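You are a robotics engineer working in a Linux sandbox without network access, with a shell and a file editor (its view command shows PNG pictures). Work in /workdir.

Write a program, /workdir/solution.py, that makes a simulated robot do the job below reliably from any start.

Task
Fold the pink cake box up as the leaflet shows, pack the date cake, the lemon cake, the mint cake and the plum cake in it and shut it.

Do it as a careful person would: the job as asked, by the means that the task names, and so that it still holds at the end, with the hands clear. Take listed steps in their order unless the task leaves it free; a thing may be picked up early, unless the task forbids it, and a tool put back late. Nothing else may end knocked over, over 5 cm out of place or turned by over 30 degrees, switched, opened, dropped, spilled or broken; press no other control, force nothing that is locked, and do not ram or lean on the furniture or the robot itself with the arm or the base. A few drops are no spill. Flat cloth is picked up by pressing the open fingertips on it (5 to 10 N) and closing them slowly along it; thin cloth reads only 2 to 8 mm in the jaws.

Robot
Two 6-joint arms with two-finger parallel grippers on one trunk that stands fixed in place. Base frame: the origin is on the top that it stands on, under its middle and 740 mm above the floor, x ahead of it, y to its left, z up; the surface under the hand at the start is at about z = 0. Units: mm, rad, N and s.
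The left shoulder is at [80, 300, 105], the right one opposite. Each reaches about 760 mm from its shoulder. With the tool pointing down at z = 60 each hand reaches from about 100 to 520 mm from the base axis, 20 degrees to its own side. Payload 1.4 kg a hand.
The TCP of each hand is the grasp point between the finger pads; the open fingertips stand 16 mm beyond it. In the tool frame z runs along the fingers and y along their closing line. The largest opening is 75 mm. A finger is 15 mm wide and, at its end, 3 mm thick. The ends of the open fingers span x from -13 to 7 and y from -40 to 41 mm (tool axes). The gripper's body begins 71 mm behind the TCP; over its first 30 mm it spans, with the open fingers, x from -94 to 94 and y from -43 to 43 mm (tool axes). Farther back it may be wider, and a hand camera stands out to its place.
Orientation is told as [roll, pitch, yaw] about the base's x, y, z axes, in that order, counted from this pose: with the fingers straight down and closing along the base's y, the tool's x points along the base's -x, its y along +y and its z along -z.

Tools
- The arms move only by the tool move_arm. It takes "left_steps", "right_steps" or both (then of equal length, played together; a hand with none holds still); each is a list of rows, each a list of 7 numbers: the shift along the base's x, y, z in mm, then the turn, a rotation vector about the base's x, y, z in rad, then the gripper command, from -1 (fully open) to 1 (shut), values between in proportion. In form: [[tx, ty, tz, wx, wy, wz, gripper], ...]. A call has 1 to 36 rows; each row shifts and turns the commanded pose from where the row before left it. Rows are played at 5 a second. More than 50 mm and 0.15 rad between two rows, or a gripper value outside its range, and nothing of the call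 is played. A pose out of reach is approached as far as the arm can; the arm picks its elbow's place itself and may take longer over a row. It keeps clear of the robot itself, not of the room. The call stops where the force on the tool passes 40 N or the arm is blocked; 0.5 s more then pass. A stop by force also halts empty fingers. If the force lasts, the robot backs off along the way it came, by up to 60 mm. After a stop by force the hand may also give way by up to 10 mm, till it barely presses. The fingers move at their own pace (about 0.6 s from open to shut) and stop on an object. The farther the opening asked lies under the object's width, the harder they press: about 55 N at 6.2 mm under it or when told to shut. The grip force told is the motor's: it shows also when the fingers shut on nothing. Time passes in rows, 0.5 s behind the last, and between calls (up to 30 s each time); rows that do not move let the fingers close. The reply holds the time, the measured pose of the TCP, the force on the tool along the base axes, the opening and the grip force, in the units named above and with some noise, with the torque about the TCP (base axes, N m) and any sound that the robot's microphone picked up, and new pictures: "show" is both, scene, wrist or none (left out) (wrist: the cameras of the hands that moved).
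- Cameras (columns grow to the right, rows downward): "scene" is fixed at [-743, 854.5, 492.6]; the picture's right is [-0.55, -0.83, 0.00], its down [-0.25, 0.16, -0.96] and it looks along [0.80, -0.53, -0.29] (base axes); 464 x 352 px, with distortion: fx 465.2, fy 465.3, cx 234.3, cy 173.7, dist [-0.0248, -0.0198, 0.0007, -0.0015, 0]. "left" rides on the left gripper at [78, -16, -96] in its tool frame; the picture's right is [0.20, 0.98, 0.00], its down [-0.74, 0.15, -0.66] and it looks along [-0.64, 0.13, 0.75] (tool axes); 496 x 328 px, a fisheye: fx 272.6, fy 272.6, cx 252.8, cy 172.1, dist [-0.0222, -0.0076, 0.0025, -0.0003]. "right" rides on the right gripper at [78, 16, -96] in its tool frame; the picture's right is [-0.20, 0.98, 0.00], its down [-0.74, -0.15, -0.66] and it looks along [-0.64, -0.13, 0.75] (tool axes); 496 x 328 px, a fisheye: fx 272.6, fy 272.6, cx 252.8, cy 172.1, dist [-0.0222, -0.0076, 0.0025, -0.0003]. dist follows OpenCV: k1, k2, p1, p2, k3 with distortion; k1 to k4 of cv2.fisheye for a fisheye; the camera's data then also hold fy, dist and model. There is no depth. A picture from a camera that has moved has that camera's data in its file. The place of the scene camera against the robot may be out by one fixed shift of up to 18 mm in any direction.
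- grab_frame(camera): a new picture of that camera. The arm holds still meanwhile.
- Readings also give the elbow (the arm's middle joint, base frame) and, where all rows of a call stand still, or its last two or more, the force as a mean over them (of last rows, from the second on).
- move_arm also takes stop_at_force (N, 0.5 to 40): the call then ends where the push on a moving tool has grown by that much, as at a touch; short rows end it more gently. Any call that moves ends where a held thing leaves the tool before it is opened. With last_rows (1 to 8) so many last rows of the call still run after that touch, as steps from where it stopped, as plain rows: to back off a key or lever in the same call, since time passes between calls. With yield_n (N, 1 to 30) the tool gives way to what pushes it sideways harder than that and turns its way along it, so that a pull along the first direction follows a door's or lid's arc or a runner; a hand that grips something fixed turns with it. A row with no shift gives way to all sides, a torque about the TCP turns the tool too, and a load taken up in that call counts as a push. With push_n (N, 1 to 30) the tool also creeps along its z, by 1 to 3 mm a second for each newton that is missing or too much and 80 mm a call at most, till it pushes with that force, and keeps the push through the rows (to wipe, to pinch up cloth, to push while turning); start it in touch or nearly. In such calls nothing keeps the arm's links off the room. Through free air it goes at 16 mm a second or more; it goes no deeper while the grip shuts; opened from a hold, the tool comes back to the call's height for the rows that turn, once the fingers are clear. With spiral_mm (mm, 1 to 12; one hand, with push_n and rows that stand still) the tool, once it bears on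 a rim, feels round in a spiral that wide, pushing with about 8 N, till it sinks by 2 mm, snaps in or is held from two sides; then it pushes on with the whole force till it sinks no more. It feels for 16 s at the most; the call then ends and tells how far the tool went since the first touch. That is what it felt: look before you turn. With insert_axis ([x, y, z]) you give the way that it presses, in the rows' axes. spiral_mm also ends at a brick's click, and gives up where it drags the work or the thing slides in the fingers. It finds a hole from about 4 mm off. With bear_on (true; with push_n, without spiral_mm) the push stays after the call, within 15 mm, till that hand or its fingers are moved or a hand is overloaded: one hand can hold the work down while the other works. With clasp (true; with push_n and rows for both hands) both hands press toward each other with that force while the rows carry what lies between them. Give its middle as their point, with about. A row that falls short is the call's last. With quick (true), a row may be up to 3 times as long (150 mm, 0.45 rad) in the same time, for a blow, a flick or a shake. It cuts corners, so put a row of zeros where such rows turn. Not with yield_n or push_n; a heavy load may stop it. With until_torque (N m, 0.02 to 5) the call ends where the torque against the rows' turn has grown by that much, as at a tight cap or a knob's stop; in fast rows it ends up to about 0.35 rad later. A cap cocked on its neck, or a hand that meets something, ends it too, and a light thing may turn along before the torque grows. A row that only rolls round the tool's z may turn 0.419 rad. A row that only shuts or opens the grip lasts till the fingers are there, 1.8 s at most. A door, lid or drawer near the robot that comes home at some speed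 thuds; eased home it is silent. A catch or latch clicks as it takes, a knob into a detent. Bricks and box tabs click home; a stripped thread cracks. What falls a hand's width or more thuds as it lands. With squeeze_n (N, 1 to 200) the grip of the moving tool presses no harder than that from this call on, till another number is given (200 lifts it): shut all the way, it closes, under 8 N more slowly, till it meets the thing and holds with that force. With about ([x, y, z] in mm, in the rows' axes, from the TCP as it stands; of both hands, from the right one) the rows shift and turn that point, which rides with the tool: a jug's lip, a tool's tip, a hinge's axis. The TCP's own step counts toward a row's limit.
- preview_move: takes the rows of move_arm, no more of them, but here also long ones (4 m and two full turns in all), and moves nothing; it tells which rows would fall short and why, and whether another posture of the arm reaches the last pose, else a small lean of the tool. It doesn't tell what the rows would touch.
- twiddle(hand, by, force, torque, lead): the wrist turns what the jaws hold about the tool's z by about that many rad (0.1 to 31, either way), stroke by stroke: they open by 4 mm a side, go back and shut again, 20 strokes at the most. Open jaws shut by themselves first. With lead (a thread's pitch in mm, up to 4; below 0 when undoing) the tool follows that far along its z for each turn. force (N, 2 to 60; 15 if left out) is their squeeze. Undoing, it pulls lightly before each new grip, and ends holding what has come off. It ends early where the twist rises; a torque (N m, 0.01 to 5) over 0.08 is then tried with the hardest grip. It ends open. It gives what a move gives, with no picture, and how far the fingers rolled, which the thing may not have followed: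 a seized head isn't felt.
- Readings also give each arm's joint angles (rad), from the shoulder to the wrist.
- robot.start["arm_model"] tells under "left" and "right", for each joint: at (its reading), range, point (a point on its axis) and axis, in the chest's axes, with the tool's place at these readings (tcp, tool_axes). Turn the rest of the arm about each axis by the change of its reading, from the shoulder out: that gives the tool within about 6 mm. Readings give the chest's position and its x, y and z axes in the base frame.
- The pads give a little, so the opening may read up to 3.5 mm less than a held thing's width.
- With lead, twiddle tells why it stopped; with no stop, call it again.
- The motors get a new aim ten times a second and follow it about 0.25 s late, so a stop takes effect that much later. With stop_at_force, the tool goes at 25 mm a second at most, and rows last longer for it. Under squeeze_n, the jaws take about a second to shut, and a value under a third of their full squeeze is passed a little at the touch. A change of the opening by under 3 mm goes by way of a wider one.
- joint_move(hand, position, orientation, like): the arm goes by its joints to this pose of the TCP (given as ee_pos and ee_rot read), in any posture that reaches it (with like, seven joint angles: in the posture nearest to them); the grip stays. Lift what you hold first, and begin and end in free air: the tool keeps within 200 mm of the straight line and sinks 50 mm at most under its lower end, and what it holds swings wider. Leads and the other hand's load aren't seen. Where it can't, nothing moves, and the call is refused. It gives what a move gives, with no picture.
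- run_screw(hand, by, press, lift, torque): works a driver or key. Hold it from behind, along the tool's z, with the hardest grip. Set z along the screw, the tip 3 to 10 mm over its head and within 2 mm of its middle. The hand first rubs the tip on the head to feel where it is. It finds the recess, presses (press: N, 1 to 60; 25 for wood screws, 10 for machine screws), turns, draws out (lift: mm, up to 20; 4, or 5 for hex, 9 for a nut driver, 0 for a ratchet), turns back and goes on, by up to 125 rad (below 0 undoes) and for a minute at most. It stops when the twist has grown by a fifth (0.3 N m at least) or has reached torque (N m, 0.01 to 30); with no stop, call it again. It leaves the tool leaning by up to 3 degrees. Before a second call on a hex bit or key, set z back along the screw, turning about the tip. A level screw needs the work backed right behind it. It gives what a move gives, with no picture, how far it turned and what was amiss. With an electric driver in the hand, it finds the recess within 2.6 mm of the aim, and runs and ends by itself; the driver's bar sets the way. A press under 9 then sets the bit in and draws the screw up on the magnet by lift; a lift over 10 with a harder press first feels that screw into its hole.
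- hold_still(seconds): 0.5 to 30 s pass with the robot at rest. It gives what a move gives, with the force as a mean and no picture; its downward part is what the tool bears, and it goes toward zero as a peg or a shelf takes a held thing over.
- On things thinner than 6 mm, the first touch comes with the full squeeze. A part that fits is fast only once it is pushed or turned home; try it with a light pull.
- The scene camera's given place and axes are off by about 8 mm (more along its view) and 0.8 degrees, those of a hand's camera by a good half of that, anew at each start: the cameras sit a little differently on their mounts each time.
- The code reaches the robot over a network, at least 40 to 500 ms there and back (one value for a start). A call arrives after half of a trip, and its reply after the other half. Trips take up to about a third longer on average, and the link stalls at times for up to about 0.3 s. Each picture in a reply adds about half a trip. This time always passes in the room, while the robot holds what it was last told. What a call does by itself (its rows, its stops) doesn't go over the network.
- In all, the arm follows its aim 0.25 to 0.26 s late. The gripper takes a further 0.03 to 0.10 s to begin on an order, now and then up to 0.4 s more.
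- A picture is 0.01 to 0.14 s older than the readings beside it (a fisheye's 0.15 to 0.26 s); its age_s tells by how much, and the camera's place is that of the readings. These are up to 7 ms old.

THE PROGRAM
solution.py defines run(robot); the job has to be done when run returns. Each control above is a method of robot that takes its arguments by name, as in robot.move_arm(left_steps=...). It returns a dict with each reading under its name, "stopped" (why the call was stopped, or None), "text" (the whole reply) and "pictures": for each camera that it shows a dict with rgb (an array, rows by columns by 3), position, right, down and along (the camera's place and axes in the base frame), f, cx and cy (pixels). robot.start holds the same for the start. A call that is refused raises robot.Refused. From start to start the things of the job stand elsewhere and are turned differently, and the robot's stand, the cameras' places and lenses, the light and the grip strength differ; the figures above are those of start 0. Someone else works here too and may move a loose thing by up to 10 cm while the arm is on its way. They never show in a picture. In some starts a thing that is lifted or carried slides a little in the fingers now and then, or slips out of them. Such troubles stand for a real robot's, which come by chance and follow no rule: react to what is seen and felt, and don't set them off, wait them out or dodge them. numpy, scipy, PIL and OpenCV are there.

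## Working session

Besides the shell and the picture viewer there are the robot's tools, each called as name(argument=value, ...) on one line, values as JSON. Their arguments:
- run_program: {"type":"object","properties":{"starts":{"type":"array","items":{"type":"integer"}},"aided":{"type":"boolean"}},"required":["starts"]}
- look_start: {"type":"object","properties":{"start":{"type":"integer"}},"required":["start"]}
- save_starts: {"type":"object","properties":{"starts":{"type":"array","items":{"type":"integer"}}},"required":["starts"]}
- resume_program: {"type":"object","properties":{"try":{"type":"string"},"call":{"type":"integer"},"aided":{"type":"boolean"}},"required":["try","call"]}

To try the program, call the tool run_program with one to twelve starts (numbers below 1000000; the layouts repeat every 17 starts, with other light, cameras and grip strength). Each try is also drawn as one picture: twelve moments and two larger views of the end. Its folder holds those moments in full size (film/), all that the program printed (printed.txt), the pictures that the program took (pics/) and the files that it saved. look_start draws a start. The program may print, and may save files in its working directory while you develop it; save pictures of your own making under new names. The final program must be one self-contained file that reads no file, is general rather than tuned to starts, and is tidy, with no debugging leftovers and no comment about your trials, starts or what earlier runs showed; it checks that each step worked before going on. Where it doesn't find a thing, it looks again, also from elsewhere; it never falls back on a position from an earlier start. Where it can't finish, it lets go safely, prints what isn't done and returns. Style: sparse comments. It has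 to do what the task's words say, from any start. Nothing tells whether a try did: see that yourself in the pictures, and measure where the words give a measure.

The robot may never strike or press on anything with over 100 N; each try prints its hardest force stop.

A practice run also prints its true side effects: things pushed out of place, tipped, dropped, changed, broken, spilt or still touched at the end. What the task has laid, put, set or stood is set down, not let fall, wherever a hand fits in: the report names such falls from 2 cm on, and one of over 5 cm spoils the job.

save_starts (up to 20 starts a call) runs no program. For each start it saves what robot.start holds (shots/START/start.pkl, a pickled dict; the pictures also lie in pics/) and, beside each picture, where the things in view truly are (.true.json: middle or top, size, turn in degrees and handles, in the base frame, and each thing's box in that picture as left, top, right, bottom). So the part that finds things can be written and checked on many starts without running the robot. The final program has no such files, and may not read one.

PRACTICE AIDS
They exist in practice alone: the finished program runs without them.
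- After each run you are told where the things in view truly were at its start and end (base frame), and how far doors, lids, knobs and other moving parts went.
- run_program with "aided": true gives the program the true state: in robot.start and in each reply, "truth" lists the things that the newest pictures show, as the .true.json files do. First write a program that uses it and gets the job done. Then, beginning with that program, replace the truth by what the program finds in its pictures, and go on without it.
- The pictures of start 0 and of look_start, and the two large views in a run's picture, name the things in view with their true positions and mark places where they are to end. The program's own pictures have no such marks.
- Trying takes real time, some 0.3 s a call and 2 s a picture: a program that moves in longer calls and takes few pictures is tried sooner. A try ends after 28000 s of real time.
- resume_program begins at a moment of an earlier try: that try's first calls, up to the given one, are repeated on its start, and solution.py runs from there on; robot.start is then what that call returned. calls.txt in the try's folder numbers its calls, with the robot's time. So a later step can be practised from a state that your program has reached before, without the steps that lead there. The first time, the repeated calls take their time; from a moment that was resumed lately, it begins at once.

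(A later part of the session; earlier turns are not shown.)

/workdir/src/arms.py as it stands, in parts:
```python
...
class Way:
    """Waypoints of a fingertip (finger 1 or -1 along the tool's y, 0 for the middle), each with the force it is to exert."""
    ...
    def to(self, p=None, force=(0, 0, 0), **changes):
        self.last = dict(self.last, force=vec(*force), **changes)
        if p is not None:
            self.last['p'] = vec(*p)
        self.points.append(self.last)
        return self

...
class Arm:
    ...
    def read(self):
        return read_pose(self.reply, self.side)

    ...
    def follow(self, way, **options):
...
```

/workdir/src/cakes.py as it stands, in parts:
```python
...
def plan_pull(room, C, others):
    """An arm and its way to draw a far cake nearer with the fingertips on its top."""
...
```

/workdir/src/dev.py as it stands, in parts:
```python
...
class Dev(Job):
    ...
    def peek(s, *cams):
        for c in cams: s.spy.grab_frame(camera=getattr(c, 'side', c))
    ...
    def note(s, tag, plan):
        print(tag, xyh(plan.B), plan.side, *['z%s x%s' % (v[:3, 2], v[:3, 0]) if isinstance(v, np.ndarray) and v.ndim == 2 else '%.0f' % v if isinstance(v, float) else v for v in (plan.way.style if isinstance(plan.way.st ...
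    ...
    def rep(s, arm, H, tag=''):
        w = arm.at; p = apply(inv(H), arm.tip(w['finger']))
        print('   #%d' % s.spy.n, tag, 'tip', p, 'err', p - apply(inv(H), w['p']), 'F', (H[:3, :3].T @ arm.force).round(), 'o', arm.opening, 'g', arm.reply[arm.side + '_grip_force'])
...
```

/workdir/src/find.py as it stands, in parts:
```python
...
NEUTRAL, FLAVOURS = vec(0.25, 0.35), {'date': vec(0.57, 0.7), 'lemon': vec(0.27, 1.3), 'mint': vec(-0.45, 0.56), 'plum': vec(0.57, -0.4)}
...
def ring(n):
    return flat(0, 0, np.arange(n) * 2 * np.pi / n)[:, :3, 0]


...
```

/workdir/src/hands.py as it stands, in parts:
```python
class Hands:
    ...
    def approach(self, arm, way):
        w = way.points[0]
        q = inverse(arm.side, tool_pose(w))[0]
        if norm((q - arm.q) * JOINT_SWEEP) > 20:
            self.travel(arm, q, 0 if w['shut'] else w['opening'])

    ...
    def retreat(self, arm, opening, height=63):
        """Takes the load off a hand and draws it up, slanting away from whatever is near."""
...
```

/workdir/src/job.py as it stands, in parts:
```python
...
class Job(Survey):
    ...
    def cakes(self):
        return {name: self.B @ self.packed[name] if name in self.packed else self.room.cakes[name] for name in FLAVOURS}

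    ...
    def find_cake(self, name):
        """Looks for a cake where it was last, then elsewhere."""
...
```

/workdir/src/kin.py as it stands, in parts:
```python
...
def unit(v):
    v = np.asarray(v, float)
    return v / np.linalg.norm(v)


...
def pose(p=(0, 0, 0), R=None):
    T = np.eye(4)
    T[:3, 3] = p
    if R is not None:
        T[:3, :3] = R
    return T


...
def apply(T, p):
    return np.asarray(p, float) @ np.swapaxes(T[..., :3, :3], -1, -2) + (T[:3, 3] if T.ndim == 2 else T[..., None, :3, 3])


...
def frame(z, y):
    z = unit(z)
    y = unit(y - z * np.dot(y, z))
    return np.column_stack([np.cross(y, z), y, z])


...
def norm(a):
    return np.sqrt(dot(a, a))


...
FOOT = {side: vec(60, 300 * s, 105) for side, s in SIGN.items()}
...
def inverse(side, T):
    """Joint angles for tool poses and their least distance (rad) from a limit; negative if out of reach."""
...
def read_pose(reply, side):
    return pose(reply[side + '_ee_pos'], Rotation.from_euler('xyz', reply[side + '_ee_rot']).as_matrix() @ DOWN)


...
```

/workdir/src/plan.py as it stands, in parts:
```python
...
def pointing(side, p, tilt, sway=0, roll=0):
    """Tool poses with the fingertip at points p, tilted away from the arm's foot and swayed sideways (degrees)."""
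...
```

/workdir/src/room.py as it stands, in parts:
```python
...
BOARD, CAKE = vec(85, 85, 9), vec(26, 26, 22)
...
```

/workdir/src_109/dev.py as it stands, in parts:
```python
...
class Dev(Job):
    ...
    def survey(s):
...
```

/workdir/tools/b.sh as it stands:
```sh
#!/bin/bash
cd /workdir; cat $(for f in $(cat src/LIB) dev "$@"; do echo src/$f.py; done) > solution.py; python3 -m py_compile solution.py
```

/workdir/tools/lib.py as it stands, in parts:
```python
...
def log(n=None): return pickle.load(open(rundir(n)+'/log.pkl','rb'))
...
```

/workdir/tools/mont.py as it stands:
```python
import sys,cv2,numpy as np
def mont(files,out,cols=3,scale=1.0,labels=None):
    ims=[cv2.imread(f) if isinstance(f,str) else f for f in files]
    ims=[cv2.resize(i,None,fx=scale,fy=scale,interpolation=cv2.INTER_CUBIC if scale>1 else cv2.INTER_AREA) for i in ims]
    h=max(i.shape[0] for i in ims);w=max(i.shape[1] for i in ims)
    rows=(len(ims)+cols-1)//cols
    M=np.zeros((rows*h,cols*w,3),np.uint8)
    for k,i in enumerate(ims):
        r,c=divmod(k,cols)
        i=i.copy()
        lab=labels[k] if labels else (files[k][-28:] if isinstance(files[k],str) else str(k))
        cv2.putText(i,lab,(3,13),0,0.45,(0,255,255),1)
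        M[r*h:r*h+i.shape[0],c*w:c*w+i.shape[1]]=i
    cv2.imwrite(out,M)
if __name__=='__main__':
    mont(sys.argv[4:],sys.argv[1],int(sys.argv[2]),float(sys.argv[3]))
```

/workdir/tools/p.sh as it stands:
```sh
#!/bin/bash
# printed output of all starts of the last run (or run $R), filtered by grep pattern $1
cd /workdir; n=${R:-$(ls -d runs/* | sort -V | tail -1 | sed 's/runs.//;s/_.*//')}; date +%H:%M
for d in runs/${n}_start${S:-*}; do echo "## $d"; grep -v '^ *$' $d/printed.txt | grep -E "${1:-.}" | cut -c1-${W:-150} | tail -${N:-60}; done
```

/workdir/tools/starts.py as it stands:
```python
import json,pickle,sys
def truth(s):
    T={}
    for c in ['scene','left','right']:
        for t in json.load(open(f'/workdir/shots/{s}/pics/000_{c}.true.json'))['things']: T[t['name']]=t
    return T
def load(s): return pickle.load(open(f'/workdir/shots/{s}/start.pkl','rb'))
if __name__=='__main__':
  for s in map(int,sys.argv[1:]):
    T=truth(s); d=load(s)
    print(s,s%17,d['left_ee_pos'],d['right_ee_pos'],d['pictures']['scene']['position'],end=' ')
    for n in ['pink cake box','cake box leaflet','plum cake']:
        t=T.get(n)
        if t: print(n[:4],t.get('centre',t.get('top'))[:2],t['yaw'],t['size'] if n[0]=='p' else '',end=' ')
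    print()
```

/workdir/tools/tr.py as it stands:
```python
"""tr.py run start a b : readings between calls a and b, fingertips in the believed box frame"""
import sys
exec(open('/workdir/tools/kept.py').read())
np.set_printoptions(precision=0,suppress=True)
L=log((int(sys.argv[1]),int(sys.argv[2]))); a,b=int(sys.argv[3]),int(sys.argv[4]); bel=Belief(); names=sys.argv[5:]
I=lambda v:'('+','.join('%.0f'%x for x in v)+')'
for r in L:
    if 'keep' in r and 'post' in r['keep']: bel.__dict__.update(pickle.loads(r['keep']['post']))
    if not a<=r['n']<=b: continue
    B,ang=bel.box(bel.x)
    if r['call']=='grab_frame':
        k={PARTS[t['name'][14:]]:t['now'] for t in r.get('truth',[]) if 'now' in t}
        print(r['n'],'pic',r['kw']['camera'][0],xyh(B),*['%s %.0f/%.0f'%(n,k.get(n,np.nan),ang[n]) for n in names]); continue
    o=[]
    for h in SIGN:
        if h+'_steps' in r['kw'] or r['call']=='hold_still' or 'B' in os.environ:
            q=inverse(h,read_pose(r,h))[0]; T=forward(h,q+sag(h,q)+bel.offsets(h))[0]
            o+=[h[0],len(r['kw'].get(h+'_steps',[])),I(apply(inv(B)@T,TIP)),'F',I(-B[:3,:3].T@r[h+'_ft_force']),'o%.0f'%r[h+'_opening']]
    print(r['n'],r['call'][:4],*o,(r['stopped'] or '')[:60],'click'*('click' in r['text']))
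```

```bash
cd /workdir && S=5 N=900 W=150 tools/p.sh | sed -n '/DONE pack 2/,/#423/p' | sed 's/{.*//' | grep -v 'date\|plum'; python3 tools/tr.py 110 5 407 411;  S=5 N=900 W=190 tools/p.sh | head -14; python3 tools/tr.py 110 5 31 34; python3 tools/v.py 110 7 370r 372r 362r; cat src/find.py
```

```text
DONE pack 2 #385 t1074 cpu167 
  carry lemon left (150,-99,-39) tilt 50
   #387 cake lemon (664,99,41) z11  true [660. 119.   9.] -49.0 
   #387 cake mint (737,155,45) z9  true [728. 178.   9.] -45.0 
   #391 see l 0.00 h1.5 (358,156,20) d(10,-19,-5.6)
   #393 cake lemon (544,84,-24) z0  true [521. 110.  31.] -23.0 5
   #395 cake lemon (534,86,-26) z3  true [534. 101.   0.] -22.0 
   #395 cake mint (733,161,44) z7  true [728. 178.   9.] -45.0 
 again pack 3 #395 t1099 cpu171 
  carry lemon left (31,-33,-0) tilt 22
   #397 cake lemon (536,88,-25) z3  true [534. 101.   0.] -22.0 
   #401 see l 0.73 h0.3 (358,156,20) d(3,-11,-2.5)
   #403 cake lemon (404,124,18) z3 in(31,-33,0) true [409. 125.  71.] 16.0 
   #405 cake lemon (400,123,19) z8 in(27,-33,1) true [396. 135.   3.] 20.0 
   #405 cake mint (744,155,43) z5  true [728. 178.   9.] -45.0 
 again pack 3 #405 t1122 cpu172 
DONE pack 3 #405 t1122 cpu172 
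   #407 cake mint (733,160,44) z11  true [728. 178.   9.] -45.0 
  pull (733,160,44) left 58 40 11 
   #411 cake mint (734,161,43) z9  true [728. 178.   9.] -45.0 
 again pack 4 #411 t1141 cpu175 
   #413 cake mint (734,155,42) z11  true [728. 178.   9.] -45.0 
  pull (734,155,42) left 58 40 11 
   #417 cake mint (733,161,41) z9  true [728. 178.   9.] -45.0 
 again pack 4 #417 t1160 cpu176 
   #419 cake mint (737,160,43) z8  true [728. 178.   9.] -45.0 
  pull (737,160,43) left 58 40 11 
   #423 cake mint (734,160,43) z7  true [728. 178.   9.] -45.0 
407 pic l (364,146,17)
408 move l 13 (360,-100,78) F (2,-1,0) o25  
409 move l 30 (266,-51,77) F (2,-1,1) o0  
410 move l 7 (314,-66,138) F (4,-2,2) o75  
411 pic l (364,146,17)
06:36
## runs/110_start5
   #0 truth box (365,193,-30)
   #24 see l 0.90 h0.4 (365,193,-30) d(9,-8,-1.1)
   #26 see l 0.85 h0.3 (365,193,-30) d(7,-6,-1.0)
   #28 see r 0.88 h0.7 (365,193,-30) d(6,-7,-1.1)
   #30 see r 0.87 h0.5 (365,193,-30) d(5,-8,-1.3)
survey (534,-172,175) (658,166,38) [([539.0, -149.0], 177.0)]
   #33 stopped in row 14 (left hand): the force on the tool passed its limit at 40 N (the readings are from after the stop)
  TROUBLE #33 the left arm was stopped in row 14 (left hand): the force on the tool passed its limit at  ['fold_flap', 'pry', 'begin', 'arrange', 'arrange', 'follow', 'play']
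   #38 see l 0.92 h0.5 (354,183,-32) d(12,-5,-0.8)
  slide (361,172,-33) -> (356,160,-33)
   #41 see l 0.93 h0.4 (350,174,-32) d(14,-7,-1.8)
  plan pry 2s (358,161,-34) left z[ 0.   0.1 -1. ] x[-1.  0.  0.] 14 14 hold [  0. -23.]
31 move r 10 (-2,-242,134) F (-0,-3,-1) o75  
32 move l 4 (42,0,62) F (4,-0,1) o50  
33 move l 20 (32,-20,6) F (-0,0,-0) o50 stopped in row 14 (left hand): the force on the tool passed  
34 move l 6 (29,-21,62) F (-1,0,1) o75  


# log(red / green), log(green / blue)
NEUTRAL, FLAVOURS = vec(0.25, 0.35), {'date': vec(0.57, 0.7), 'lemon': vec(0.27, 1.3), 'mint': vec(-0.45, 0.56), 'plum': vec(0.57, -0.4)}


def likeness(sight, name):
    """For each pixel, how much (0 to 1) it looks like the named thing."""
    light = np.log(sight.rgb + 6)
    if name == 'board':
        level = (np.percentile(light[..., 0], 80) - 0.3 - light[..., 0]) / 0.6
    elif name in FLAVOURS:
        a, b = FLAVOURS[name] - NEUTRAL
        u, v = np.moveaxis(light[..., :2] - light[..., 1:] - NEUTRAL, -1, 0)
        level = 1.6 * (a * u + b * v - 1.2 * np.abs(a * v - b * u)) / (a * a + b * b) - 0.3
    else:
        level = sight.pink / 0.3
    return np.clip(level, 0, 1).astype(np.float32)


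def ring(n):
    return flat(0, 0, np.arange(n) * 2 * np.pi / n)[:, :3, 0]


def square(half, alongs):
    return np.array([(half * n + along * np.cross(Z, n), n) for n in ring(4) for along in alongs])


def leaflet_marks():
    face = frame(np.cross(X, (0, LEAFLET[1] + RIDGE, LEAFLET[2])), Z)
    marks = [((x, y, 0) + n * (30, 20, 0), n) for x in range(-160, 161, 80) for y in (66, 197) for n in ring(6) if (x, y) != (160, 66)]
    return np.vstack([marks, square(37, (-20, 20)) + [(160, 66, 0), (0, 0, 0)]]) @ face.T - [LEAFLET * Y, 0 * Y]


def cake_marks(radius=4):
    """The label's rim, then the rounded edges, which count only where they are seen side-on."""
    marks, core = [(21 * n + CAKE * Z, -n) for n in ring(16)], CAKE - radius
    for n, a in product(ring(4), (0, 30, 60)):
        side, c, s = np.cross(Z, n), np.cos(a * DEG), np.sin(a * DEG)
        edges = [(core[0] * n + along * side + z * Z, normal) for along in (-15, 0, 15) for z, normal in ((core[2], c * Z + s * n), (radius, c * n - s * Z))]
        marks += [(p + radius * normal, normal) for p, normal in edges + [(core[0] * (n + side) + z * Z, c * n + s * side) for z in (7, 15)]]
    return np.array(marks), np.arange(len(marks)) >= 16


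def box_marks(angles):
    F = np.array(list(panel_frames(angles).values())[1:])
    R = F[OWNER, :3, :3]
    plain = (JOINED < 0) | (dot(R[:, :, 2], F[JOINED, :3, 2]) < 0.8)
    return np.stack([dot(R, SPOT[:, None]) + F[OWNER, :3, 3], dot(R, OUTWARD[:, None])], 1)[plain][::4]


def pattern(name, angles):
    """Points on a thing's outlines with their outward directions, which of them lie on rounded edges, and how far (mm) to either side to compare."""
    if name in FLAVOURS:
        return *cake_marks(), (1.8, 7)
    if name == 'board':
        return square(85, range(-60, 61, 30)) + [5 * Z, 0 * Z], False, (4, 14)
    return (leaflet_marks(), False, (9, 20)) if name == 'leaflet' else (box_marks(angles), False, (5, 40))


def standing(x):
    """Poses from rows of x, y, z, heading."""
    T = flat(x[..., 0], x[..., 1], x[..., 3])
    T[..., 2, 3] = x[..., 2]
    return T


def seeds(middle, reach, step, turns):
    span = np.arange(-reach, reach + 1, step)
    return np.array([(x, y, 0, turn * DEG) for x in span for y in span if np.hypot(x, y) <= reach for turn in turns]) + (*middle, 0)


def locate(name, sights, belief, places, spread):
    """Searches pictures for a thing round the given places; returns its pose and how much of its outline (0 to 1) each one shows."""
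    marks, rounded, reaches = pattern(name, belief.box(belief.x)[1])
    shots = [(sight, forward(sight.side, sight.q + belief.offsets(sight.side))[0] @ sight.seat, likeness(sight, name)) for sight in sights]

    def shares(x, width):
        T = standing(x)
        p, normals = apply(T, marks[:, 0]), marks[:, 1] @ np.swapaxes(T[:, :3, :3], 1, 2)
        for sight, C, image in shots:
            rays, share = p - C[:3, 3], np.zeros(len(x))
            near = sight.view.inside(sight.view.project(p.mean(1), C), -60)
            if near.any():
                distance = norm(rays[near])
                weight = np.clip(1 - rounded * np.abs(dot(rays[near], normals[near])) / distance * 2, 0, 1)
                inner, outer = (sight.view.project(p[near] + s * np.interp(width, (0, 1), reaches) * normals[near], C) for s in (-1, 1))
                seen = sight.shows(inner, distance) & sight.shows(outer, distance)
                share[near] = dot(seen * weight, sample(image, inner) - sample(image, outer) - 0.1) / weight.sum(-1)
            yield share

    scores = np.concatenate([sum(shares(part, 1)) for part in np.array_split(places, len(places) // 3000 + 1)])
    x = climb(lambda x, width: sum(shares(x, width)), places[np.argsort(-scores)[:40]], spread, 7, 600, 30)[0]
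    return standing(x), np.ravel(list(shares(x[None], 0.2)))
```

View /workdir/view/a.png

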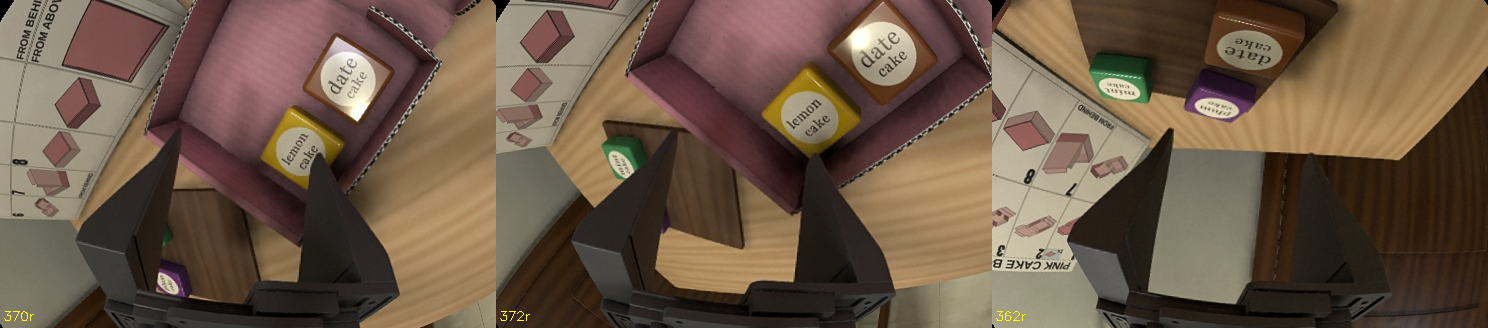

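```bash
cd /workdir && python3 tools/tr.py 110 7 164 171 front top inner fear+ fear- side+ side-; python3 tools/tr.py 110 7 177 182;  python3 tools/tr.py 110 7 190 201; for s in 0 5; do S=$s N=900 W=170 tools/p.sh | sed -n '/DONE fold_ear bear-/,/DONE fold_front/p'; done; python3 - <<'E'
exec(open('/workdir/tools/lib.py').read())
L=log((110,5)); print(np.array(L[32]['kw']['left_steps'])[:,:3].round().astype(int).tolist()); print(L[32]['text'][:600])
E
```

```text
164 pic l (241,79,20) front 15/15 top 33/32 inner 1/0 fear+ 90/88 fear- nan/86 side+ nan/80 side- nan/79
165 move l 22 (89,-0,50) F (-0,-1,-8) o34  
166 hold l 0 (90,-0,50) F (1,-0,-9) o34 r 0 (-163,-14,3) F (1,3,-22) o0  
167 move l 21 (84,-1,45) F (3,-5,-18) o10  
168 move l 7 (80,-3,12) F (-2,-1,-27) o17  
169 move l 7 (76,0,76) F (-0,-1,1) o30  
170 move l 17 (81,-2,86) F (-1,0,2) o6  
171 pic l (242,81,19) front 44/41 top 56/80 inner 46/26 fear+ 90/92 fear- 86/85 side+ nan/80 side- nan/80
177 pic l (242,79,19)
178 move l 19 (75,3,47) F (1,2,-10) o35  
179 hold l 0 (83,4,47) F (1,1,-8) o34 r 0 (-163,-16,4) F (4,2,-21) o0  
180 move l 21 (84,3,48) F (4,-4,-19) o6  
181 move l 7 (84,3,49) F (-1,-0,-7) o10 stopped in row 7 (left hand): the force on the tool passed i 
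182 move l 5 (84,5,57) F (0,-1,0) o35  
190 pic l (244,82,19)
191 move l 17 (84,3,47) F (1,1,-9) o34  
192 hold l 0 (85,3,46) F (1,-0,-7) o34 r 0 (-164,-18,3) F (1,1,-20) o0  
193 move l 21 (72,7,4) F (0,-1,-2) o30 stopped in row 14 (left hand): the held thing left the tool; 
194 move r 3 (-165,-17,3) F (3,2,-21) o0  
195 move l 9 (76,6,5) F (1,1,-0) o29 stopped in row 3 (left hand): the held thing left the tool;  
196 move r 3 (-165,-17,3) F (4,-1,-20) o0  
197 move l 6 (82,6,13) F (3,-2,4) o8  
198 move l 7 (82,6,3) F (-0,1,-20) o9  
199 move l 7 (85,2,78) F (1,-1,0) o30  
200 move l 17 (81,-1,85) F (-0,-1,1) o5  click
201 pic l (242,81,19)
DONE fold_ear bear- #174 t542 cpu98 {'fear-': 83, 'side+': 78, 'side-': 80, 'bear+': 94, 'bear-': 96}
  plan pry 0s (230,86,23) left z[ 0.3  0.  -1. ] x[-1.   0.  -0.3] 10 16 hold [ 1. -0.]
   #179 see l 0.81 h0.3 (234,80,22) d(-0,10,1.0)
   #184 see l 0.80 h0.5 (235,80,22) d(-2,10,1.3) front 16(-0~1) top 36(+0~2)
  slide (230,89,23) -> (224,59,20)
   #189 see l 0.79 h0.4 (227,57,19) d(-2,5,1.0)
  plan roll_front 5s (224,61,20) left 0 -15 14 hold [-165.  -48.]
   #194 see l 0.75 h0.5 (227,57,19) d(-4,6,1.3)
   #198 heard: click, click
   #201 see l 0.69 h1.8 (228,57,19) d(-5,10,1.4) front 89(-4~1) inner 89(+3~7) side+ 89(-9~2)
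   #203 see l 0.76 h1.7 (228,57,19) d(-5,5,1.1) front 89(-3~1) inner 89(+4~7)
   #205 see l 0.52 h1.7 (228,57,19) d(-5,5,1.1) front 89(-3~1) inner 89(+4~7)
   #207 see l 0.73 h1.8 (228,57,19) d(-3,9,1.3) front 89(-0~1) inner 89(+6~7) fear- 90(-8~2)
 again fold_front front #207 t657 cpu111 
DONE fold_front front #207 t657 cpu111 {'side-': 80, 'bear+': 94, 'bear-': 96}
DONE fold_ear bear- #178 t467 cpu68 {'side+': 80, 'bear+': 96, 'side-': 79, 'bear-': 96}
  plan pry 0s (262,115,36) left z[ 0.   0.1 -1. ] x[-1.  0.  0.] 10 23 hold [-18.  -0.]
   #183 see l 0.83 h0.3 (264,122,38) d(-2,-5,-2.1)
   #188 see l 0.84 h0.5 (264,123,38) d(-2,-6,-1.8) front 16(-0~1) top 32(-0~2)
  plan roll_front 1s (266,117,36) left 0 -15 24 hold [-165.  -16.]
   #193 see l 0.81 h0.5 (264,123,38) d(-3,-8,-1.6)
   #197 heard: click, click
   #200 see l 0.79 h1.9 (265,123,38) d(0,-5,-2.4) front 89(+2~1) inner 90(-4~7)
   #202 see l 0.82 h1.7 (265,123,38) d(1,-5,-2.2) front 89(+3~1) inner 90(-5~7)
   #204 see l 0.72 h1.3 (265,123,38) d(1,-7,-2.5) front 89(+2~1) inner 90(-9~5)
 again fold_front front #204 t558 cpu75 
DONE fold_front front #204 t558 cpu75 {'side+': 80, 'bear+': 96, 'side-': 79, 'bear-': 95}
[[-5, 3, 2], [-2, 1, -28], [0, 0, -15], [0, 0, -7], [0, 0, -11], [0, 0, -9], [-1, 0, -9], [-1, 0, -9], [0, 0, -1], [-15, -12, 9], [-17, -10, 1], [-17, -10, 2], [0, 0, 0], [16, 8, -2], [16, 8, -1], [1, 0, 12], [0, 0, 12], [3, -1, 25], [0, 0, 20], [0, 0, 20]]
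time: 86.3
left_ee_pos: [382.6, 162.3, 19.9]
left_ee_rot: [-0.002, 0.049, -0.438]
left_ft_force: [0.2, -0.6, 0.3]
left_moment: [-0.01, 0.04, 0.02]
left_opening: 50.0
left_grip_force: 0.1
left_joint angles: [0.408, 0.576, 0.0, 1.511, 1.103, 1.571, -0.03]
left_elbow: [210.1, 235.0, 326.2]
right_ee_pos: [237.3, -4.3, 156.4]
right_ee_rot: [0.0, -0.231, 1.035]
right_ft_force: [0.0, -0.5, 0.0]
right_moment: [0.02, 0.01, -0.01]
right_opening: 74.9
right_grip_force: 0.1
right_joint angles: [1.031, 0.243, 0.0, 1.412, 1.257, 1.571, -0.005]
right_elbow: [103.0, -228.0, 361.0]
left joints allow a turn abo
```

```bash
cd /workdir && cat > src/t2.py <<'E'

def main(d):
    d.survey()
    def where():
        d.spy.quiet = True; d.peek('scene')
        print('     ', *['%s(%.0f,%.0f,%.0f)%.0f%s' % (k[:6], *t['centre'], t['yaw'], ' T%s' % t['tilt'] if t.get('tilt') else '') for k, t in d.spy.things.items() if k.endswith(' cake') or k == 'cake board'])
    far = lambda n: norm(d.cakes[n][:3, 3] - FOOT['left'])
    name = min(FLAVOURS, key=lambda n: abs(far(n) - 690))
    d.find_cake(name); where()
    others = [T for o, T in d.cakes.items() if o != name]
    plan = plan_pull(d.room, d.cakes[name], others); d.note('pull ' + name, plan)
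    arm = d.arms[plan.side]; w = plan.way.points
    home = unit(w[4]['p'] - w[3]['p'])
    way = plan.way[:4].to(force=-7 * Z).to(w[3]['p'] + 10 * home, 2 * home - 7 * Z).to(w[3]['p'] + 20 * home, 4 * home - 7 * Z).to(force=-5 * Z).to().to(w[3]['p'] + 20 * home + 45 * Z)
    d.approach(arm, way)
    H = pose(apply(d.cakes[name], CAKE * Z), frame(Z, home))
    for k in range(len(way.points)):
        arm.follow(way[k:k + 1]); d.rep(arm, H)
        if k in (3, 5, 6): where(); d.peek(arm)
    where()
    p = apply(d.room.board, np.array([BOARD * Z + 68 * n for n in ring(4)])); p = p[norm(p - FOOT['left']).argmin()]
    T = pointing('left', p, 40 if norm(p - FOOT['left']) > 520 else 20); home = unit((FOOT['left'] - p) * (1, 1, 0))
    way = Way(T[:3, :3]).to(p + 60 * Z).to(p, speed=8).to(force=-8 * Z).to(p + 10 * home, 2 * home - 8 * Z).to(p + 15 * home, 4 * home - 8 * Z).to(force=-8 * Z).to(p - 15 * home, -4 * home - 8 * Z).to().to(p + 60 * Z)
    d.approach(arm, way); H = pose(p, frame(Z, home)); print('board r', norm(p - FOOT['left']))
    for k in range(len(way.points)):
        arm.follow(way[k:k + 1]); d.rep(arm, H)
        if k in (3, 4, 6): where()
E
tools/b.sh t2
```

```text
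(no output)
```

run_program(starts=[5,16], aided=true)

```text
start 5: the program ran to its end; ended at 94 s after 41 calls; force stops 0; side effects: none; picture: runs/111_start5/film.png
truly, at the start (base frame, mm): pink cake box middle [365.0, 193.0, 2.0], turned 60.0 degrees; date cake middle [601.0, 187.0, 20.0], turned -45.0 degrees; pink cake box inside top [363.0, 194.0, 3.0], turned 60.0 degrees; lemon cake middle [660.0, 119.0, 20.0], turned -49.0 degrees; mint cake middle [728.0, 178.0, 20.0], turned -45.0 degrees; plum cake middle [669.0, 246.0, 20.0], turned -57.0 degrees; pink cake box right side middle [418.0, 285.0, 2.0], turned to 0.0 degrees (shut 90.0, open 0.0); pink cake box right back ear middle [322.0, 340.0, 2.0], turned to 0.0 degrees (shut 90.0, open 0.0); pink cake box back wall middle [269.0, 249.0, 2.0], turned to -0.0 degrees (shut 90.0, open 0.0); pink cake box right front ear middle [515.0, 228.0, 2.0], turned to -0.0 degrees (shut 90.0, open 0.0); pink cake box front wall middle [461.0, 138.0, 2.0], turned to -0.0 degrees (shut 90.0, open 0.0); cake box leaflet middle [539.0, -149.0, 133.0], turned 177.0 degrees; pink cake box right lid wing middle [223.0, 386.0, 2.0], turned to 0.0 degrees (shut 90.0, open 0.0); pink cake box wall top middle [484.0, 124.0, 2.0], turned to -0.0 degrees (shut 90.0, open 0.0); pink cake box left side middle [312.0, 102.0, 2.0], turned to -0.0 degrees (shut 90.0, open 0.0); pink cake box lid middle [178.0, 301.0, 2.0], turned to 0.0 degrees (shut 90.0, open 0.0)
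truly, at the end (base frame, mm): pink cake box middle [365.0, 193.0, 2.0], turned 60.0 degrees; date cake middle [601.0, 187.0, 20.0], turned -45.0 degrees; pink cake box inside top [363.0, 194.0, 3.0], turned 60.0 degrees; lemon cake middle [660.0, 119.0, 20.0], turned -49.0 degrees; mint cake middle [728.0, 178.0, 20.0], turned -45.0 degrees; plum cake middle [669.0, 246.0, 20.0], turned -57.0 degrees; cake board middle [665.0, 182.0, 5.0], turned -49.0 degrees; pink cake box left back ear middle [217.0, 157.0, 2.0], turned to 0.0 degrees (shut 90.0, open 0.0); pink cake box left side middle [312.0, 102.0, 2.0], turned to -0.0 degrees (shut 90.0, open 0.0); pink cake box right front ear middle [515.0, 228.0, 2.0], turned to -0.0 degrees (shut 90.0, open 0.0); pink cake box inner wall middle [508.0, 111.0, 2.0], turned to 0.0 degrees (shut 90.0, open 0.0); pink cake box back wall middle [269.0, 249.0, 2.0], turned to -0.0 degrees (shut 90.0, open 0.0); pink cake box left lid wing middle [127.0, 220.0, 2.0], turned to 0.0 degrees (shut 90.0, open 0.0); pink cake box wall top middle [484.0, 124.0, 2.0], turned to -0.0 degrees (shut 90.0, open 0.0); pink cake box left front ear middle [409.0, 46.0, 2.0], turned to -0.0 degrees (shut 90.0, open 0.0); pink cake box lid middle [178.0, 301.0, 2.0], turned to 0.0 degrees (shut 90.0, open 0.0)
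truly, parts that move: pink cake box right side turns from 90 (shut) to 0 (open) degrees: 0 at the start, 0 to 0 on the way, 0 at the end; pink cake box right back ear turns from 90 (shut) to 0 (open) degrees: 0 at the start, 0 to 0 on the way, 0 at the end; pink cake box back wall turns from 90 (shut) to 0 (open) degrees: -0 at the start, -0 to -0 on the way, -0 at the end; pink cake box right front ear turns from 90 (shut) to 0 (open) degrees: -0 at the start, -0 to -0 on the way, -0 at the end; pink cake box front wall turns from 90 (shut) to 0 (open) degrees: -0 at the start, -0 to -0 on the way, -0 at the end; pink cake box right lid wing turns from 90 (shut) to 0 (open) degrees: 0 at the start, 0 to 0 on the way, 0 at the end; pink cake box wall top turns from 90 (shut) to 0 (open) degrees: -0 at the start, -0 to -0 on the way, -0 at the end; pink cake box left side turns from 90 (shut) to 0 (open) degrees: -0 at the start, -0 to -0 on the way, -0 at the end

start 16: the program ran to its end; ended at 101 s after 37 calls; force stops 0; side effects: none; picture: runs/111_start16/film.png
truly, at the start (base frame, mm): pink cake box middle [359.0, 147.0, 2.0], turned 102.0 degrees; date cake middle [735.0, 186.0, 20.0], turned -138.0 degrees; pink cake box inside top [357.0, 147.0, 3.0], turned 102.0 degrees; lemon cake middle [664.0, 131.0, 20.0], turned -142.0 degrees; mint cake middle [719.0, 60.0, 20.0], turned -138.0 degrees; plum cake middle [790.0, 115.0, 20.0], turned -150.0 degrees; pink cake box right front ear middle [447.0, 273.0, 2.0], turned to -0.0 degrees (shut 90.0, open 0.0); pink cake box right side middle [337.0, 251.0, 2.0], turned to 0.0 degrees (shut 90.0, open 0.0); pink cake box front wall middle [467.0, 169.0, 2.0], turned to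 -0.0 degrees (shut 90.0, open 0.0); pink cake box wall top middle [494.0, 175.0, 2.0], turned to -0.0 degrees (shut 90.0, open 0.0); pink cake box inner wall middle [520.0, 180.0, 2.0], turned to 0.0 degrees (shut 90.0, open 0.0); pink cake box right back ear middle [229.0, 228.0, 2.0], turned to 0.0 degrees (shut 90.0, open 0.0); cake box leaflet middle [597.0, -164.0, 133.0], turned 173.0 degrees; pink cake box back wall middle [250.0, 125.0, 2.0], turned to -0.0 degrees (shut 90.0, open 0.0); pink cake box left front ear middle [490.0, 66.0, 2.0], turned to -0.0 degrees (shut 90.0, open 0.0); pink cake box left side middle [380.0, 43.0, 2.0], turned to 0.0 degrees (shut 90.0, open 0.0)
truly, at the end (base frame, mm): pink cake box middle [359.0, 147.0, 2.0], turned 102.0 degrees; date cake middle [735.0, 186.0, 20.0], turned -138.0 degrees; pink cake box inside top [357.0, 147.0, 3.0], turned 102.0 degrees; lemon cake middle [664.0, 131.0, 20.0], turned -142.0 degrees; mint cake middle [719.0, 60.0, 20.0], turned -138.0 degrees; plum cake middle [790.0, 115.0, 20.0], turned -150.0 degrees; cake board middle [727.0, 123.0, 5.0], turned -142.0 degrees; pink cake box wall top middle [494.0, 175.0, 2.0], turned to -0.0 degrees (shut 90.0, open 0.0); pink cake box inner wall middle [520.0, 180.0, 2.0], turned to 0.0 degrees (shut 90.0, open 0.0); pink cake box front wall middle [467.0, 169.0, 2.0], turned to -0.0 degrees (shut 90.0, open 0.0); pink cake box left front ear middle [490.0, 66.0, 2.0], turned to -0.0 degrees (shut 90.0, open 0.0); pink cake box left side middle [380.0, 43.0, 2.0], turned to 0.0 degrees (shut 90.0, open 0.0); pink cake box right front ear middle [447.0, 273.0, 2.0], turned to -0.0 degrees (shut 90.0, open 0.0); pink cake box right side middle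 [337.0, 251.0, 2.0], turned to 0.0 degrees (shut 90.0, open 0.0); pink cake box back wall middle [250.0, 125.0, 2.0], turned to -0.0 degrees (shut 90.0, open 0.0); pink cake box left back ear middle [272.0, 22.0, 2.0], turned to 0.0 degrees (shut 90.0, open 0.0)
truly, parts that move: pink cake box right front ear turns from 90 (shut) to 0 (open) degrees: -0 at the start, -0 to -0 on the way, -0 at the end; pink cake box right side turns from 90 (shut) to 0 (open) degrees: 0 at the start, 0 to 0 on the way, 0 at the end; pink cake box front wall turns from 90 (shut) to 0 (open) degrees: -0 at the start, -0 to -0 on the way, -0 at the end; pink cake box wall top turns from 90 (shut) to 0 (open) degrees: -0 at the start, -0 to -0 on the way, -0 at the end; pink cake box inner wall turns from 90 (shut) to 0 (open) degrees: 0 at the start, 0 to 0 on the way, 0 at the end; pink cake box right back ear turns from 90 (shut) to 0 (open) degrees: 0 at the start, 0 to 0 on the way, 0 at the end; pink cake box back wall turns from 90 (shut) to 0 (open) degrees: -0 at the start, -0 to -0 on the way, -0 at the end; pink cake box left front ear turns from 90 (shut) to 0 (open) degrees: -0 at the start, -0 to -0 on the way, -0 at the end
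```

```bash
cd /workdir && W=170 tools/p.sh | grep -v ' see \| cake '
```

```text
06:41
## runs/111_start16
   #0 truth box (359,147,12)
pull date (752,165,42) left 58 80 10 
   #35  tip [-3.5 -3.3 50.6] err [-1.8 -0.9  2.6] F [-0. -2. -0.] o 0.0 g 35.8
   #36  tip [-2.3 -3.3  7.8] err [-0.6 -0.9  4.8] F [-2. -1. -0.] o 0.0 g 36.4
   #37 stopped in row 2 (left hand): the arm was blocked (hand on something outside)
END ine 2266, in run
    try: main(d)
         ~~~~^^^
  File "solution.py", line 2287, in main
    arm.follow(way[k:k + 1]); d.rep(arm, H)
    ~~~~~~~~~~^^^^^^^^^^^^^^
  File "solution.py", line 442, in follow
    self.play(q, load, [0 if w['shut'] else w['opening'] for w in fine], **options)
    ~~~~~~~~~^^^^^^^^^^^^^^^^^^^^^^^^^^^^^^^^^^^^^^^^^^^^^^^^^^^^^^^^^^^^^^^^^^^^^^
  File "solution.py", line 496, in play
    raise (Slip if 'left the tool' in self.reply['stopped'] else Trouble)(f'the {self.side} arm was {self.reply["stopped"]}')
<run_path>.Trouble: the left arm was stopped in row 2 (left hand): the arm was blocked (hand on something outside); the commanded pose is now the measured one
## runs/111_start5
   #0 truth box (365,193,-30)
pull mint (731,160,42) left 50 80 11 
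   #35  tip [ 1.5 -3.4 42.6] err [ 1.5 -0.4 -5.4] F [-1.  2. -1.] o 0.0 g 43.0
   #36  tip [ 1.6 -5.6  3.5] err [ 1.6 -2.6  0.5] F [-1.  2. -0.] o 0.0 g 43.6
   #37  tip [-0.7 -7.   6.6] err [-0.7 -4.   3.6] F [-1. -2. -5.] o 0.0 g 42.8
   #38  tip [ 1.4 -6.7  6.4] err [ 1.4 -3.7  3.4] F [ 1. -1. -4.] o 0.0 g 42.8
   #41 stopped in row 1 (left hand): the arm was blocked
END st):
  File "solution.py", line 2266, in run
    try: main(d)
         ~~~~^^^
  File "solution.py", line 2287, in main
    arm.follow(way[k:k + 1]); d.rep(arm, H)
    ~~~~~~~~~~^^^^^^^^^^^^^^
  File "solution.py", line 442, in follow
    self.play(q, load, [0 if w['shut'] else w['opening'] for w in fine], **options)
    ~~~~~~~~~^^^^^^^^^^^^^^^^^^^^^^^^^^^^^^^^^^^^^^^^^^^^^^^^^^^^^^^^^^^^^^^^^^^^^^
  File "solution.py", line 496, in play
    raise (Slip if 'left the tool' in self.reply['stopped'] else Trouble)(f'the {self.side} arm was {self.reply["stopped"]}')
<run_path>.Trouble: the left arm was stopped in row 1 (left hand): the arm was blocked; the commanded pose is now the measured one
```

```bash
cd /workdir && python3 - <<'E'
exec(open('/workdir/tools/lib.py').read())
for s in 5,16:
  for r in log((111,s))[34:]:
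    if r['call']=='move_arm':
        print(s,r['n'],np.array(r['kw']['left_steps'])[-2:,:6].round(2).tolist(),r['left_ee_pos'],r['left_joint angles'],inverse('left',read_pose(r,'left'))[0],r['left_ft_force'],r['left_moment'])
  print(r['text'][600:1200])
E
sed -n '/^FOOT/,$p' src/kin.py; python3 tools/v.py 111 5 39 40
```

```text
5 35 [[0.68, 12.91, 1.29, 0.0, -0.01, 0.02]] [724.7, 183.1, 77.0] [0.099, 1.056, 0.0, 0.724, 0.518, 1.524, 1.33] [0.1  1.06 0.72 0.52 1.52 1.33] [2.0, 0.1, 0.6] [-0.04, 0.06, -0.01]
5 36 [[-0.63, 0.06, -12.38, 0.0, 0.01, 0.0], [-0.16, 0.02, -7.51, 0.0, 0.0, -0.0]] [726.4, 182.4, 35.6] [0.099, 1.072, 0.0, 0.864, 0.354, 1.524, 1.33] [0.1  1.07 0.86 0.35 1.52 1.33] [2.1, 0.6, 0.1] [0.0, 0.03, -0.01]
5 37 [[-15.0, 1.23, -24.63, 0.02, 0.09, -0.0], [-16.49, 1.47, -23.2, 0.02, 0.09, -0.0]] [724.4, 180.4, 32.9] [0.105, 1.073, 0.0, 0.864, 0.36, 1.527, 1.33] [0.1  1.07 0.86 0.36 1.53 1.33] [-1.4, 1.2, 4.7] [-0.03, -0.1, -0.01]
5 38 [[0.74, 2.71, 1.49, -0.01, -0.0, 0.01]] [724.5, 182.5, 32.9] [0.099, 1.073, 0.0, 0.866, 0.36, 1.524, 1.33] [0.1  1.07 0.87 0.36 1.52 1.33] [-1.2, -1.2, 4.2] [-0.05, -0.1, -0.01]
5 41 [[-14.27, 0.7, -21.87, 0.02, 0.07, -0.01]] [728.6, 180.9, 37.8] [0.101, 1.073, 0.0, 0.862, 0.339, 1.522, 1.335] [0.1  1.07 0.86 0.34 1.52 1.34] [2.0, 0.0, 0.3] [-0.02, -0.05, 0.03]
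about the tool's z of: [1.222, -0.698]
chest position: [-0.3, -0.2, 104.9]
chest axes: [[1.0, 0.0, 0.0], [0.0, 1.0, 0.0], [0.0, 0.0, 1.0]]
stops so far: 1
stopped in row 1 (left hand): the arm was blocked; the commanded pose is now the measured one
16 35 [[0.88, -1.92, 2.57, -0.01, -0.0, 0.01]] [736.0, 182.3, 75.7] [0.099, 1.019, 0.0, 0.873, 0.297, 1.531, 1.323] [0.1  1.02 0.87 0.3  1.53 1.32] [-2.1, -0.6, 0.2] [-0.02, 0.03, -0.05]
16 36 [[-0.14, 0.01, -7.49, 0.0, 0.0, -0.0], [-0.14, 0.01, -7.49, 0.0, 0.0, 0.0]] [735.1, 183.6, 31.5] [0.099, 1.054, 0.0, 0.981, 0.155, 1.532, 1.323] [0.1  1.05 0.98 0.16 1.53 1.32] [-1.9, 1.3, 0.2] [0.0, 0.01, -0.05]
16 37 [[-14.52, 3.42, -30.63, 0.02, 0.1, -0.0], [-16.54, 3.54, -28.99, 0.02, 0.1, -0.0]] [734.5, 184.3, 25.5] [0.098, 1.061, 0.0, 0.99, 0.147, 1.534, 1.325] [0.1  1.06 0.99 0.15 1.53 1.33] [1.2, -0.1, 0.6] [-0.02, -0.07, 0.02]
about the tool's z of: [2.269, -0.698]
chest position: [0.1, 0.1, 105.0]
chest axes: [[1.0, 0.0, 0.0], [0.0, 1.0, 0.0], [0.0, 0.0, 1.0]]
stops so far: 1
stopped in row 2 (left hand): the arm was blocked (hand on something outside); the commanded pose is now the measured one
FOOT = {side: vec(60, 300 * s, 105) for side, s in SIGN.items()}
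STIFFNESS = vec(80, 80, 80, 10, 10, 10) * 1000
UNREAD_GIVE = 0.115
FRICTION_LAG = vec(0.4, 0.65, 0.65, 0.45, 0.5, 0.45) * DEG


def forward(side, q):
    """Tool poses, joint points and joint axes for any array of joint angles."""
    s = SIGN[side]
    q = np.moveaxis(np.asarray(q, float), -1, 0)[..., None]
    out = np.cos(q[0]) * X - s * np.sin(q[0]) * Y
    across = np.cos(q[0]) * Y + s * np.sin(q[0]) * X

    def link(angle):
        return np.sin(angle) * out + np.cos(angle) * Z

    fore, last = q[1] + q[2], q[1] + q[2] + q[3]
    shoulder = FOOT[side] + 20 * out
    elbow = shoulder + UPPER * link(q[1])
    wrist = elbow + FORE * link(fore) + FORE_RISE * link(fore - np.pi / 2)
    hand = wrist + WRIST * link(last)
    up = link(last - np.pi / 2)
    z = np.sin(q[4]) * link(last) - s * np.cos(q[4]) * across
    level = s * np.cos(q[4]) * link(last) + np.sin(q[4]) * across
    x = -np.cos(q[5]) * up - s * np.sin(q[5]) * level
    y = np.cos(q[5]) * level - s * np.sin(q[5]) * up
    T = np.zeros(z.shape[:-1] + (4, 4))
    T[..., :3, :] = np.stack([x, y, z, hand + HAND * z + HAND_OFFSET * x], -1)
    T[..., 3, 3] = 1
    return (T, np.stack([shoulder - 20 * out, shoulder, elbow, wrist, hand, hand], -2),
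            np.stack([0 * z - s * Z, across, across, across, s * up, -s * z], -2))


def inverse(side, T):
    """Joint angles for tool poses and their least distance (rad) from a limit; negative if out of reach."""
    s = SIGN[side]
    x, y, z, p = np.moveaxis(T[..., :3, :], -1, 0)
    hand = p - HAND * z - HAND_OFFSET * x - FOOT[side]
    az = np.arctan2(hand[..., 1], hand[..., 0])
    cos, sin = np.cos(az)[..., None], np.sin(az)[..., None]
    out, across = cos * X + sin * Y, cos * Y - sin * X
    pitch = np.pi / 2 - np.arctan2(dot(z, out), -z[..., 2])
    swing = np.arcsin(np.clip(dot(z, across), -1, 1))
    up = out * np.sin(pitch)[..., None] + Z * np.cos(pitch)[..., None]
    roll = np.arctan2(dot(y, up), -dot(x, up))
    r, h = dot(hand, out) - 20 - WRIST * np.cos(pitch), hand[..., 2] + WRIST * np.sin(pitch)
    fore, d = np.hypot(FORE, FORE_RISE), np.hypot(r, h)
    bend = np.arccos(np.clip((d * d - UPPER ** 2 - fore ** 2) / (2 * UPPER * fore), -1, 1))
    q2 = np.arctan2(r, h) - np.arctan2(fore * np.sin(bend), UPPER + fore * np.cos(bend))
    q3 = bend + np.arctan2(FORE_RISE, FORE)
    q = np.stack([-s * az, q2, q3, pitch - q2 - q3 + np.pi / 2, np.pi / 2 + s * swing, -s * roll], -1)
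    return q, np.minimum(np.minimum(q - Q_LO, Q_HI - q).min(-1), (UPPER + fore - 1 - d) / 50)


def jacobian(side, q, point=None):
    T, points, axes = forward(side, q)
    point = T[..., :3, 3] if point is None else point
    return np.concatenate([np.cross(axes, point[..., None, :] - points), axes], -1)


def read_pose(reply, side):
    return pose(reply[side + '_ee_pos'], Rotation.from_euler('xyz', reply[side + '_ee_rot']).as_matrix() @ DOWN)


def sag(side, q):
    """How far the hand's weight bends the joints beyond their readings."""
    return jacobian(side, q, apply(forward(side, q)[0], vec(-40, 0, -125)))[:, 2] * -14 * UNREAD_GIVE / STIFFNESS


def climb(score, start, spread, rounds=9, tries=400, keep=12):
    """Random search that narrows round by round; score takes rows of values and the width of the search (1 at first)."""
    rng, pool = np.random.default_rng(0), np.atleast_2d(start)
    for width in 0.62 ** np.arange(rounds):
        pool = np.vstack([pool, rng.choice(pool, tries) + rng.normal(size=(tries, pool.shape[1])) * spread * width])
        scores = score(pool, width)
        pool = pool[np.argsort(-scores)[:keep]]
    return pool[0], scores.max()
```

View /workdir/view/a.png

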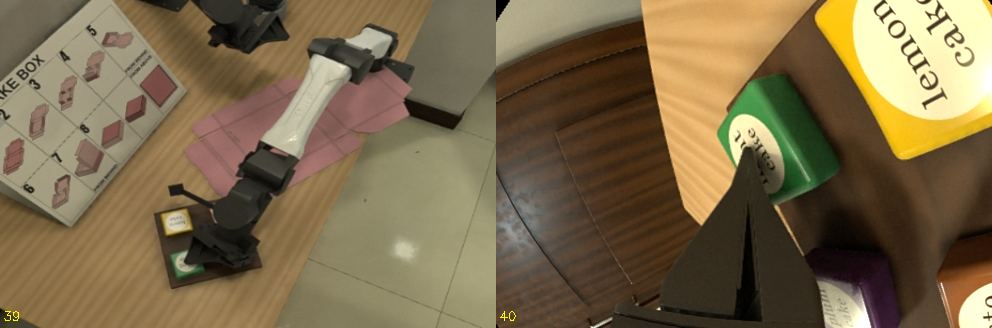

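```bash
cd /workdir && python3 - <<'E'
s=open('src/t2.py').read()
a=s.index("    way = plan.way[:4]")
s=s[:a]+'''    def go(way, H, looks):
        d.approach(arm, way)
        try:
            for k in range(len(way.points)):
                arm.follow(way[k:k + 1]); d.rep(arm, H)
                if k in looks: where()
        except Trouble: d.retreat(arm, 0, 90); where()
    p = w[3]['p']
    go(plan.way[:2].to(force=-1.5 * Z).to(force=-3 * Z).to(p + 10 * home, 1 * home - 3 * Z).to(p + 20 * home, 2 * home - 3 * Z).to().to(p + 20 * home + 45 * Z), pose(apply(d.cakes[name], CAKE * Z), frame(Z, home)), (5,))
    p = apply(d.room.board, np.array([BOARD * Z + 68 * n for n in ring(4)])); p = p[norm(p - FOOT['left']).argmin()]
    tilt = next(t for t in range(10, 60, 2) if inverse('left', pointing('left', p + 60 * Z, t))[1] > 0.1)
    T = pointing('left', p, tilt); home = unit((FOOT['left'] - p) * (1, 1, 0)); print('board r', norm(p - FOOT['left']), tilt)
    way = Way(T[:3, :3]).to(p + 60 * Z).to(p, speed=8).to(force=-2 * Z).to(force=-4 * Z).to(p + 6 * home, 3 * home - 4 * Z).to(force=4 * home - 6 * Z).to(p + 12 * home, 5 * home - 7 * Z).to(force=-7 * Z).to(p - 15 * home, -4 * home - 7 * Z).to().to(p + 60 * Z)
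    go(way, pose(p, frame(Z, home)), (4, 6, 8))
'''
open('src/t2.py','w').write(s)
E
tools/b.sh t2
```

```text
(no output)
```

run_program(starts=[15], aided=true)

```text
start 15: the program ran to its end; ended at 131 s after 58 calls; force stops 0; side effects: none; picture: runs/112_start15/film.png
truly, at the start (base frame, mm): pink cake box middle [299.0, 209.0, 2.0], turned 99.0 degrees; date cake middle [778.0, 272.0, 20.0], turned -173.0 degrees; pink cake box inside top [298.0, 209.0, 3.0], turned 99.0 degrees; lemon cake middle [688.0, 267.0, 20.0], turned -177.0 degrees; mint cake middle [692.0, 177.0, 20.0], turned -173.0 degrees; plum cake middle [782.0, 182.0, 20.0], turned 175.0 degrees; pink cake box right front ear middle [394.0, 331.0, 2.0], turned to -0.0 degrees (shut 90.0, open 0.0); pink cake box front wall middle [409.0, 226.0, 2.0], turned to -0.0 degrees (shut 90.0, open 0.0); pink cake box wall top middle [436.0, 231.0, 2.0], turned to -0.0 degrees (shut 90.0, open 0.0); pink cake box inner wall middle [462.0, 235.0, 2.0], turned to 0.0 degrees (shut 90.0, open 0.0); pink cake box right side middle [283.0, 313.0, 2.0], turned to 0.0 degrees (shut 90.0, open 0.0); pink cake box left front ear middle [427.0, 122.0, 2.0], turned to -0.0 degrees (shut 90.0, open 0.0); pink cake box left side middle [316.0, 105.0, 2.0], turned to 0.0 degrees (shut 90.0, open 0.0); pink cake box right back ear middle [174.0, 296.0, 2.0], turned to 0.0 degrees (shut 90.0, open 0.0); pink cake box back wall middle [190.0, 191.0, 2.0], turned to -0.0 degrees (shut 90.0, open 0.0); pink cake box left back ear middle [207.0, 87.0, 2.0], turned to 0.0 degrees (shut 90.0, open 0.0)
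truly, at the end (base frame, mm): pink cake box middle [299.0, 209.0, 2.0], turned 99.0 degrees; date cake middle [784.0, 272.0, 20.0], turned -173.0 degrees; pink cake box inside top [298.0, 209.0, 3.0], turned 99.0 degrees; lemon cake middle [696.0, 267.0, 20.0], turned -177.0 degrees; mint cake middle [700.0, 177.0, 20.0], turned -173.0 degrees; plum cake middle [790.0, 182.0, 20.0], turned 175.0 degrees; cake board middle [743.0, 224.0, 5.0], turned -177.0 degrees; pink cake box inner wall middle [462.0, 235.0, 2.0], turned to 0.0 degrees (shut 90.0, open 0.0); pink cake box wall top middle [436.0, 231.0, 2.0], turned to -0.0 degrees (shut 90.0, open 0.0); pink cake box left side middle [316.0, 105.0, 2.0], turned to 0.0 degrees (shut 90.0, open 0.0); pink cake box left front ear middle [427.0, 122.0, 2.0], turned to -0.0 degrees (shut 90.0, open 0.0); pink cake box front wall middle [409.0, 226.0, 2.0], turned to -0.0 degrees (shut 90.0, open 0.0); pink cake box left back ear middle [207.0, 87.0, 2.0], turned to 0.0 degrees (shut 90.0, open 0.0); pink cake box right front ear middle [394.0, 331.0, 2.0], turned to -0.0 degrees (shut 90.0, open 0.0); pink cake box back wall middle [190.0, 191.0, 2.0], turned to -0.0 degrees (shut 90.0, open 0.0); pink cake box left lid wing middle [98.0, 80.0, 2.0], turned to 0.0 degrees (shut 90.0, open 0.0)
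truly, parts that move: pink cake box right front ear turns from 90 (shut) to 0 (open) degrees: -0 at the start, -0 to -0 on the way, -0 at the end; pink cake box front wall turns from 90 (shut) to 0 (open) degrees: -0 at the start, -0 to -0 on the way, -0 at the end; pink cake box wall top turns from 90 (shut) to 0 (open) degrees: -0 at the start, -0 to -0 on the way, -0 at the end; pink cake box inner wall turns from 90 (shut) to 0 (open) degrees: 0 at the start, 0 to 0 on the way, 0 at the end; pink cake box right side turns from 90 (shut) to 0 (open) degrees: 0 at the start, 0 to 0 on the way, 0 at the end; pink cake box left front ear turns from 90 (shut) to 0 (open) degrees: -0 at the start, -0 to -0 on the way, -0 at the end; pink cake box left side turns from 90 (shut) to 0 (open) degrees: 0 at the start, 0 to 0 on the way, 0 at the end; pink cake box right back ear turns from 90 (shut) to 0 (open) degrees: 0 at the start, 0 to 0 on the way, 0 at the end
```

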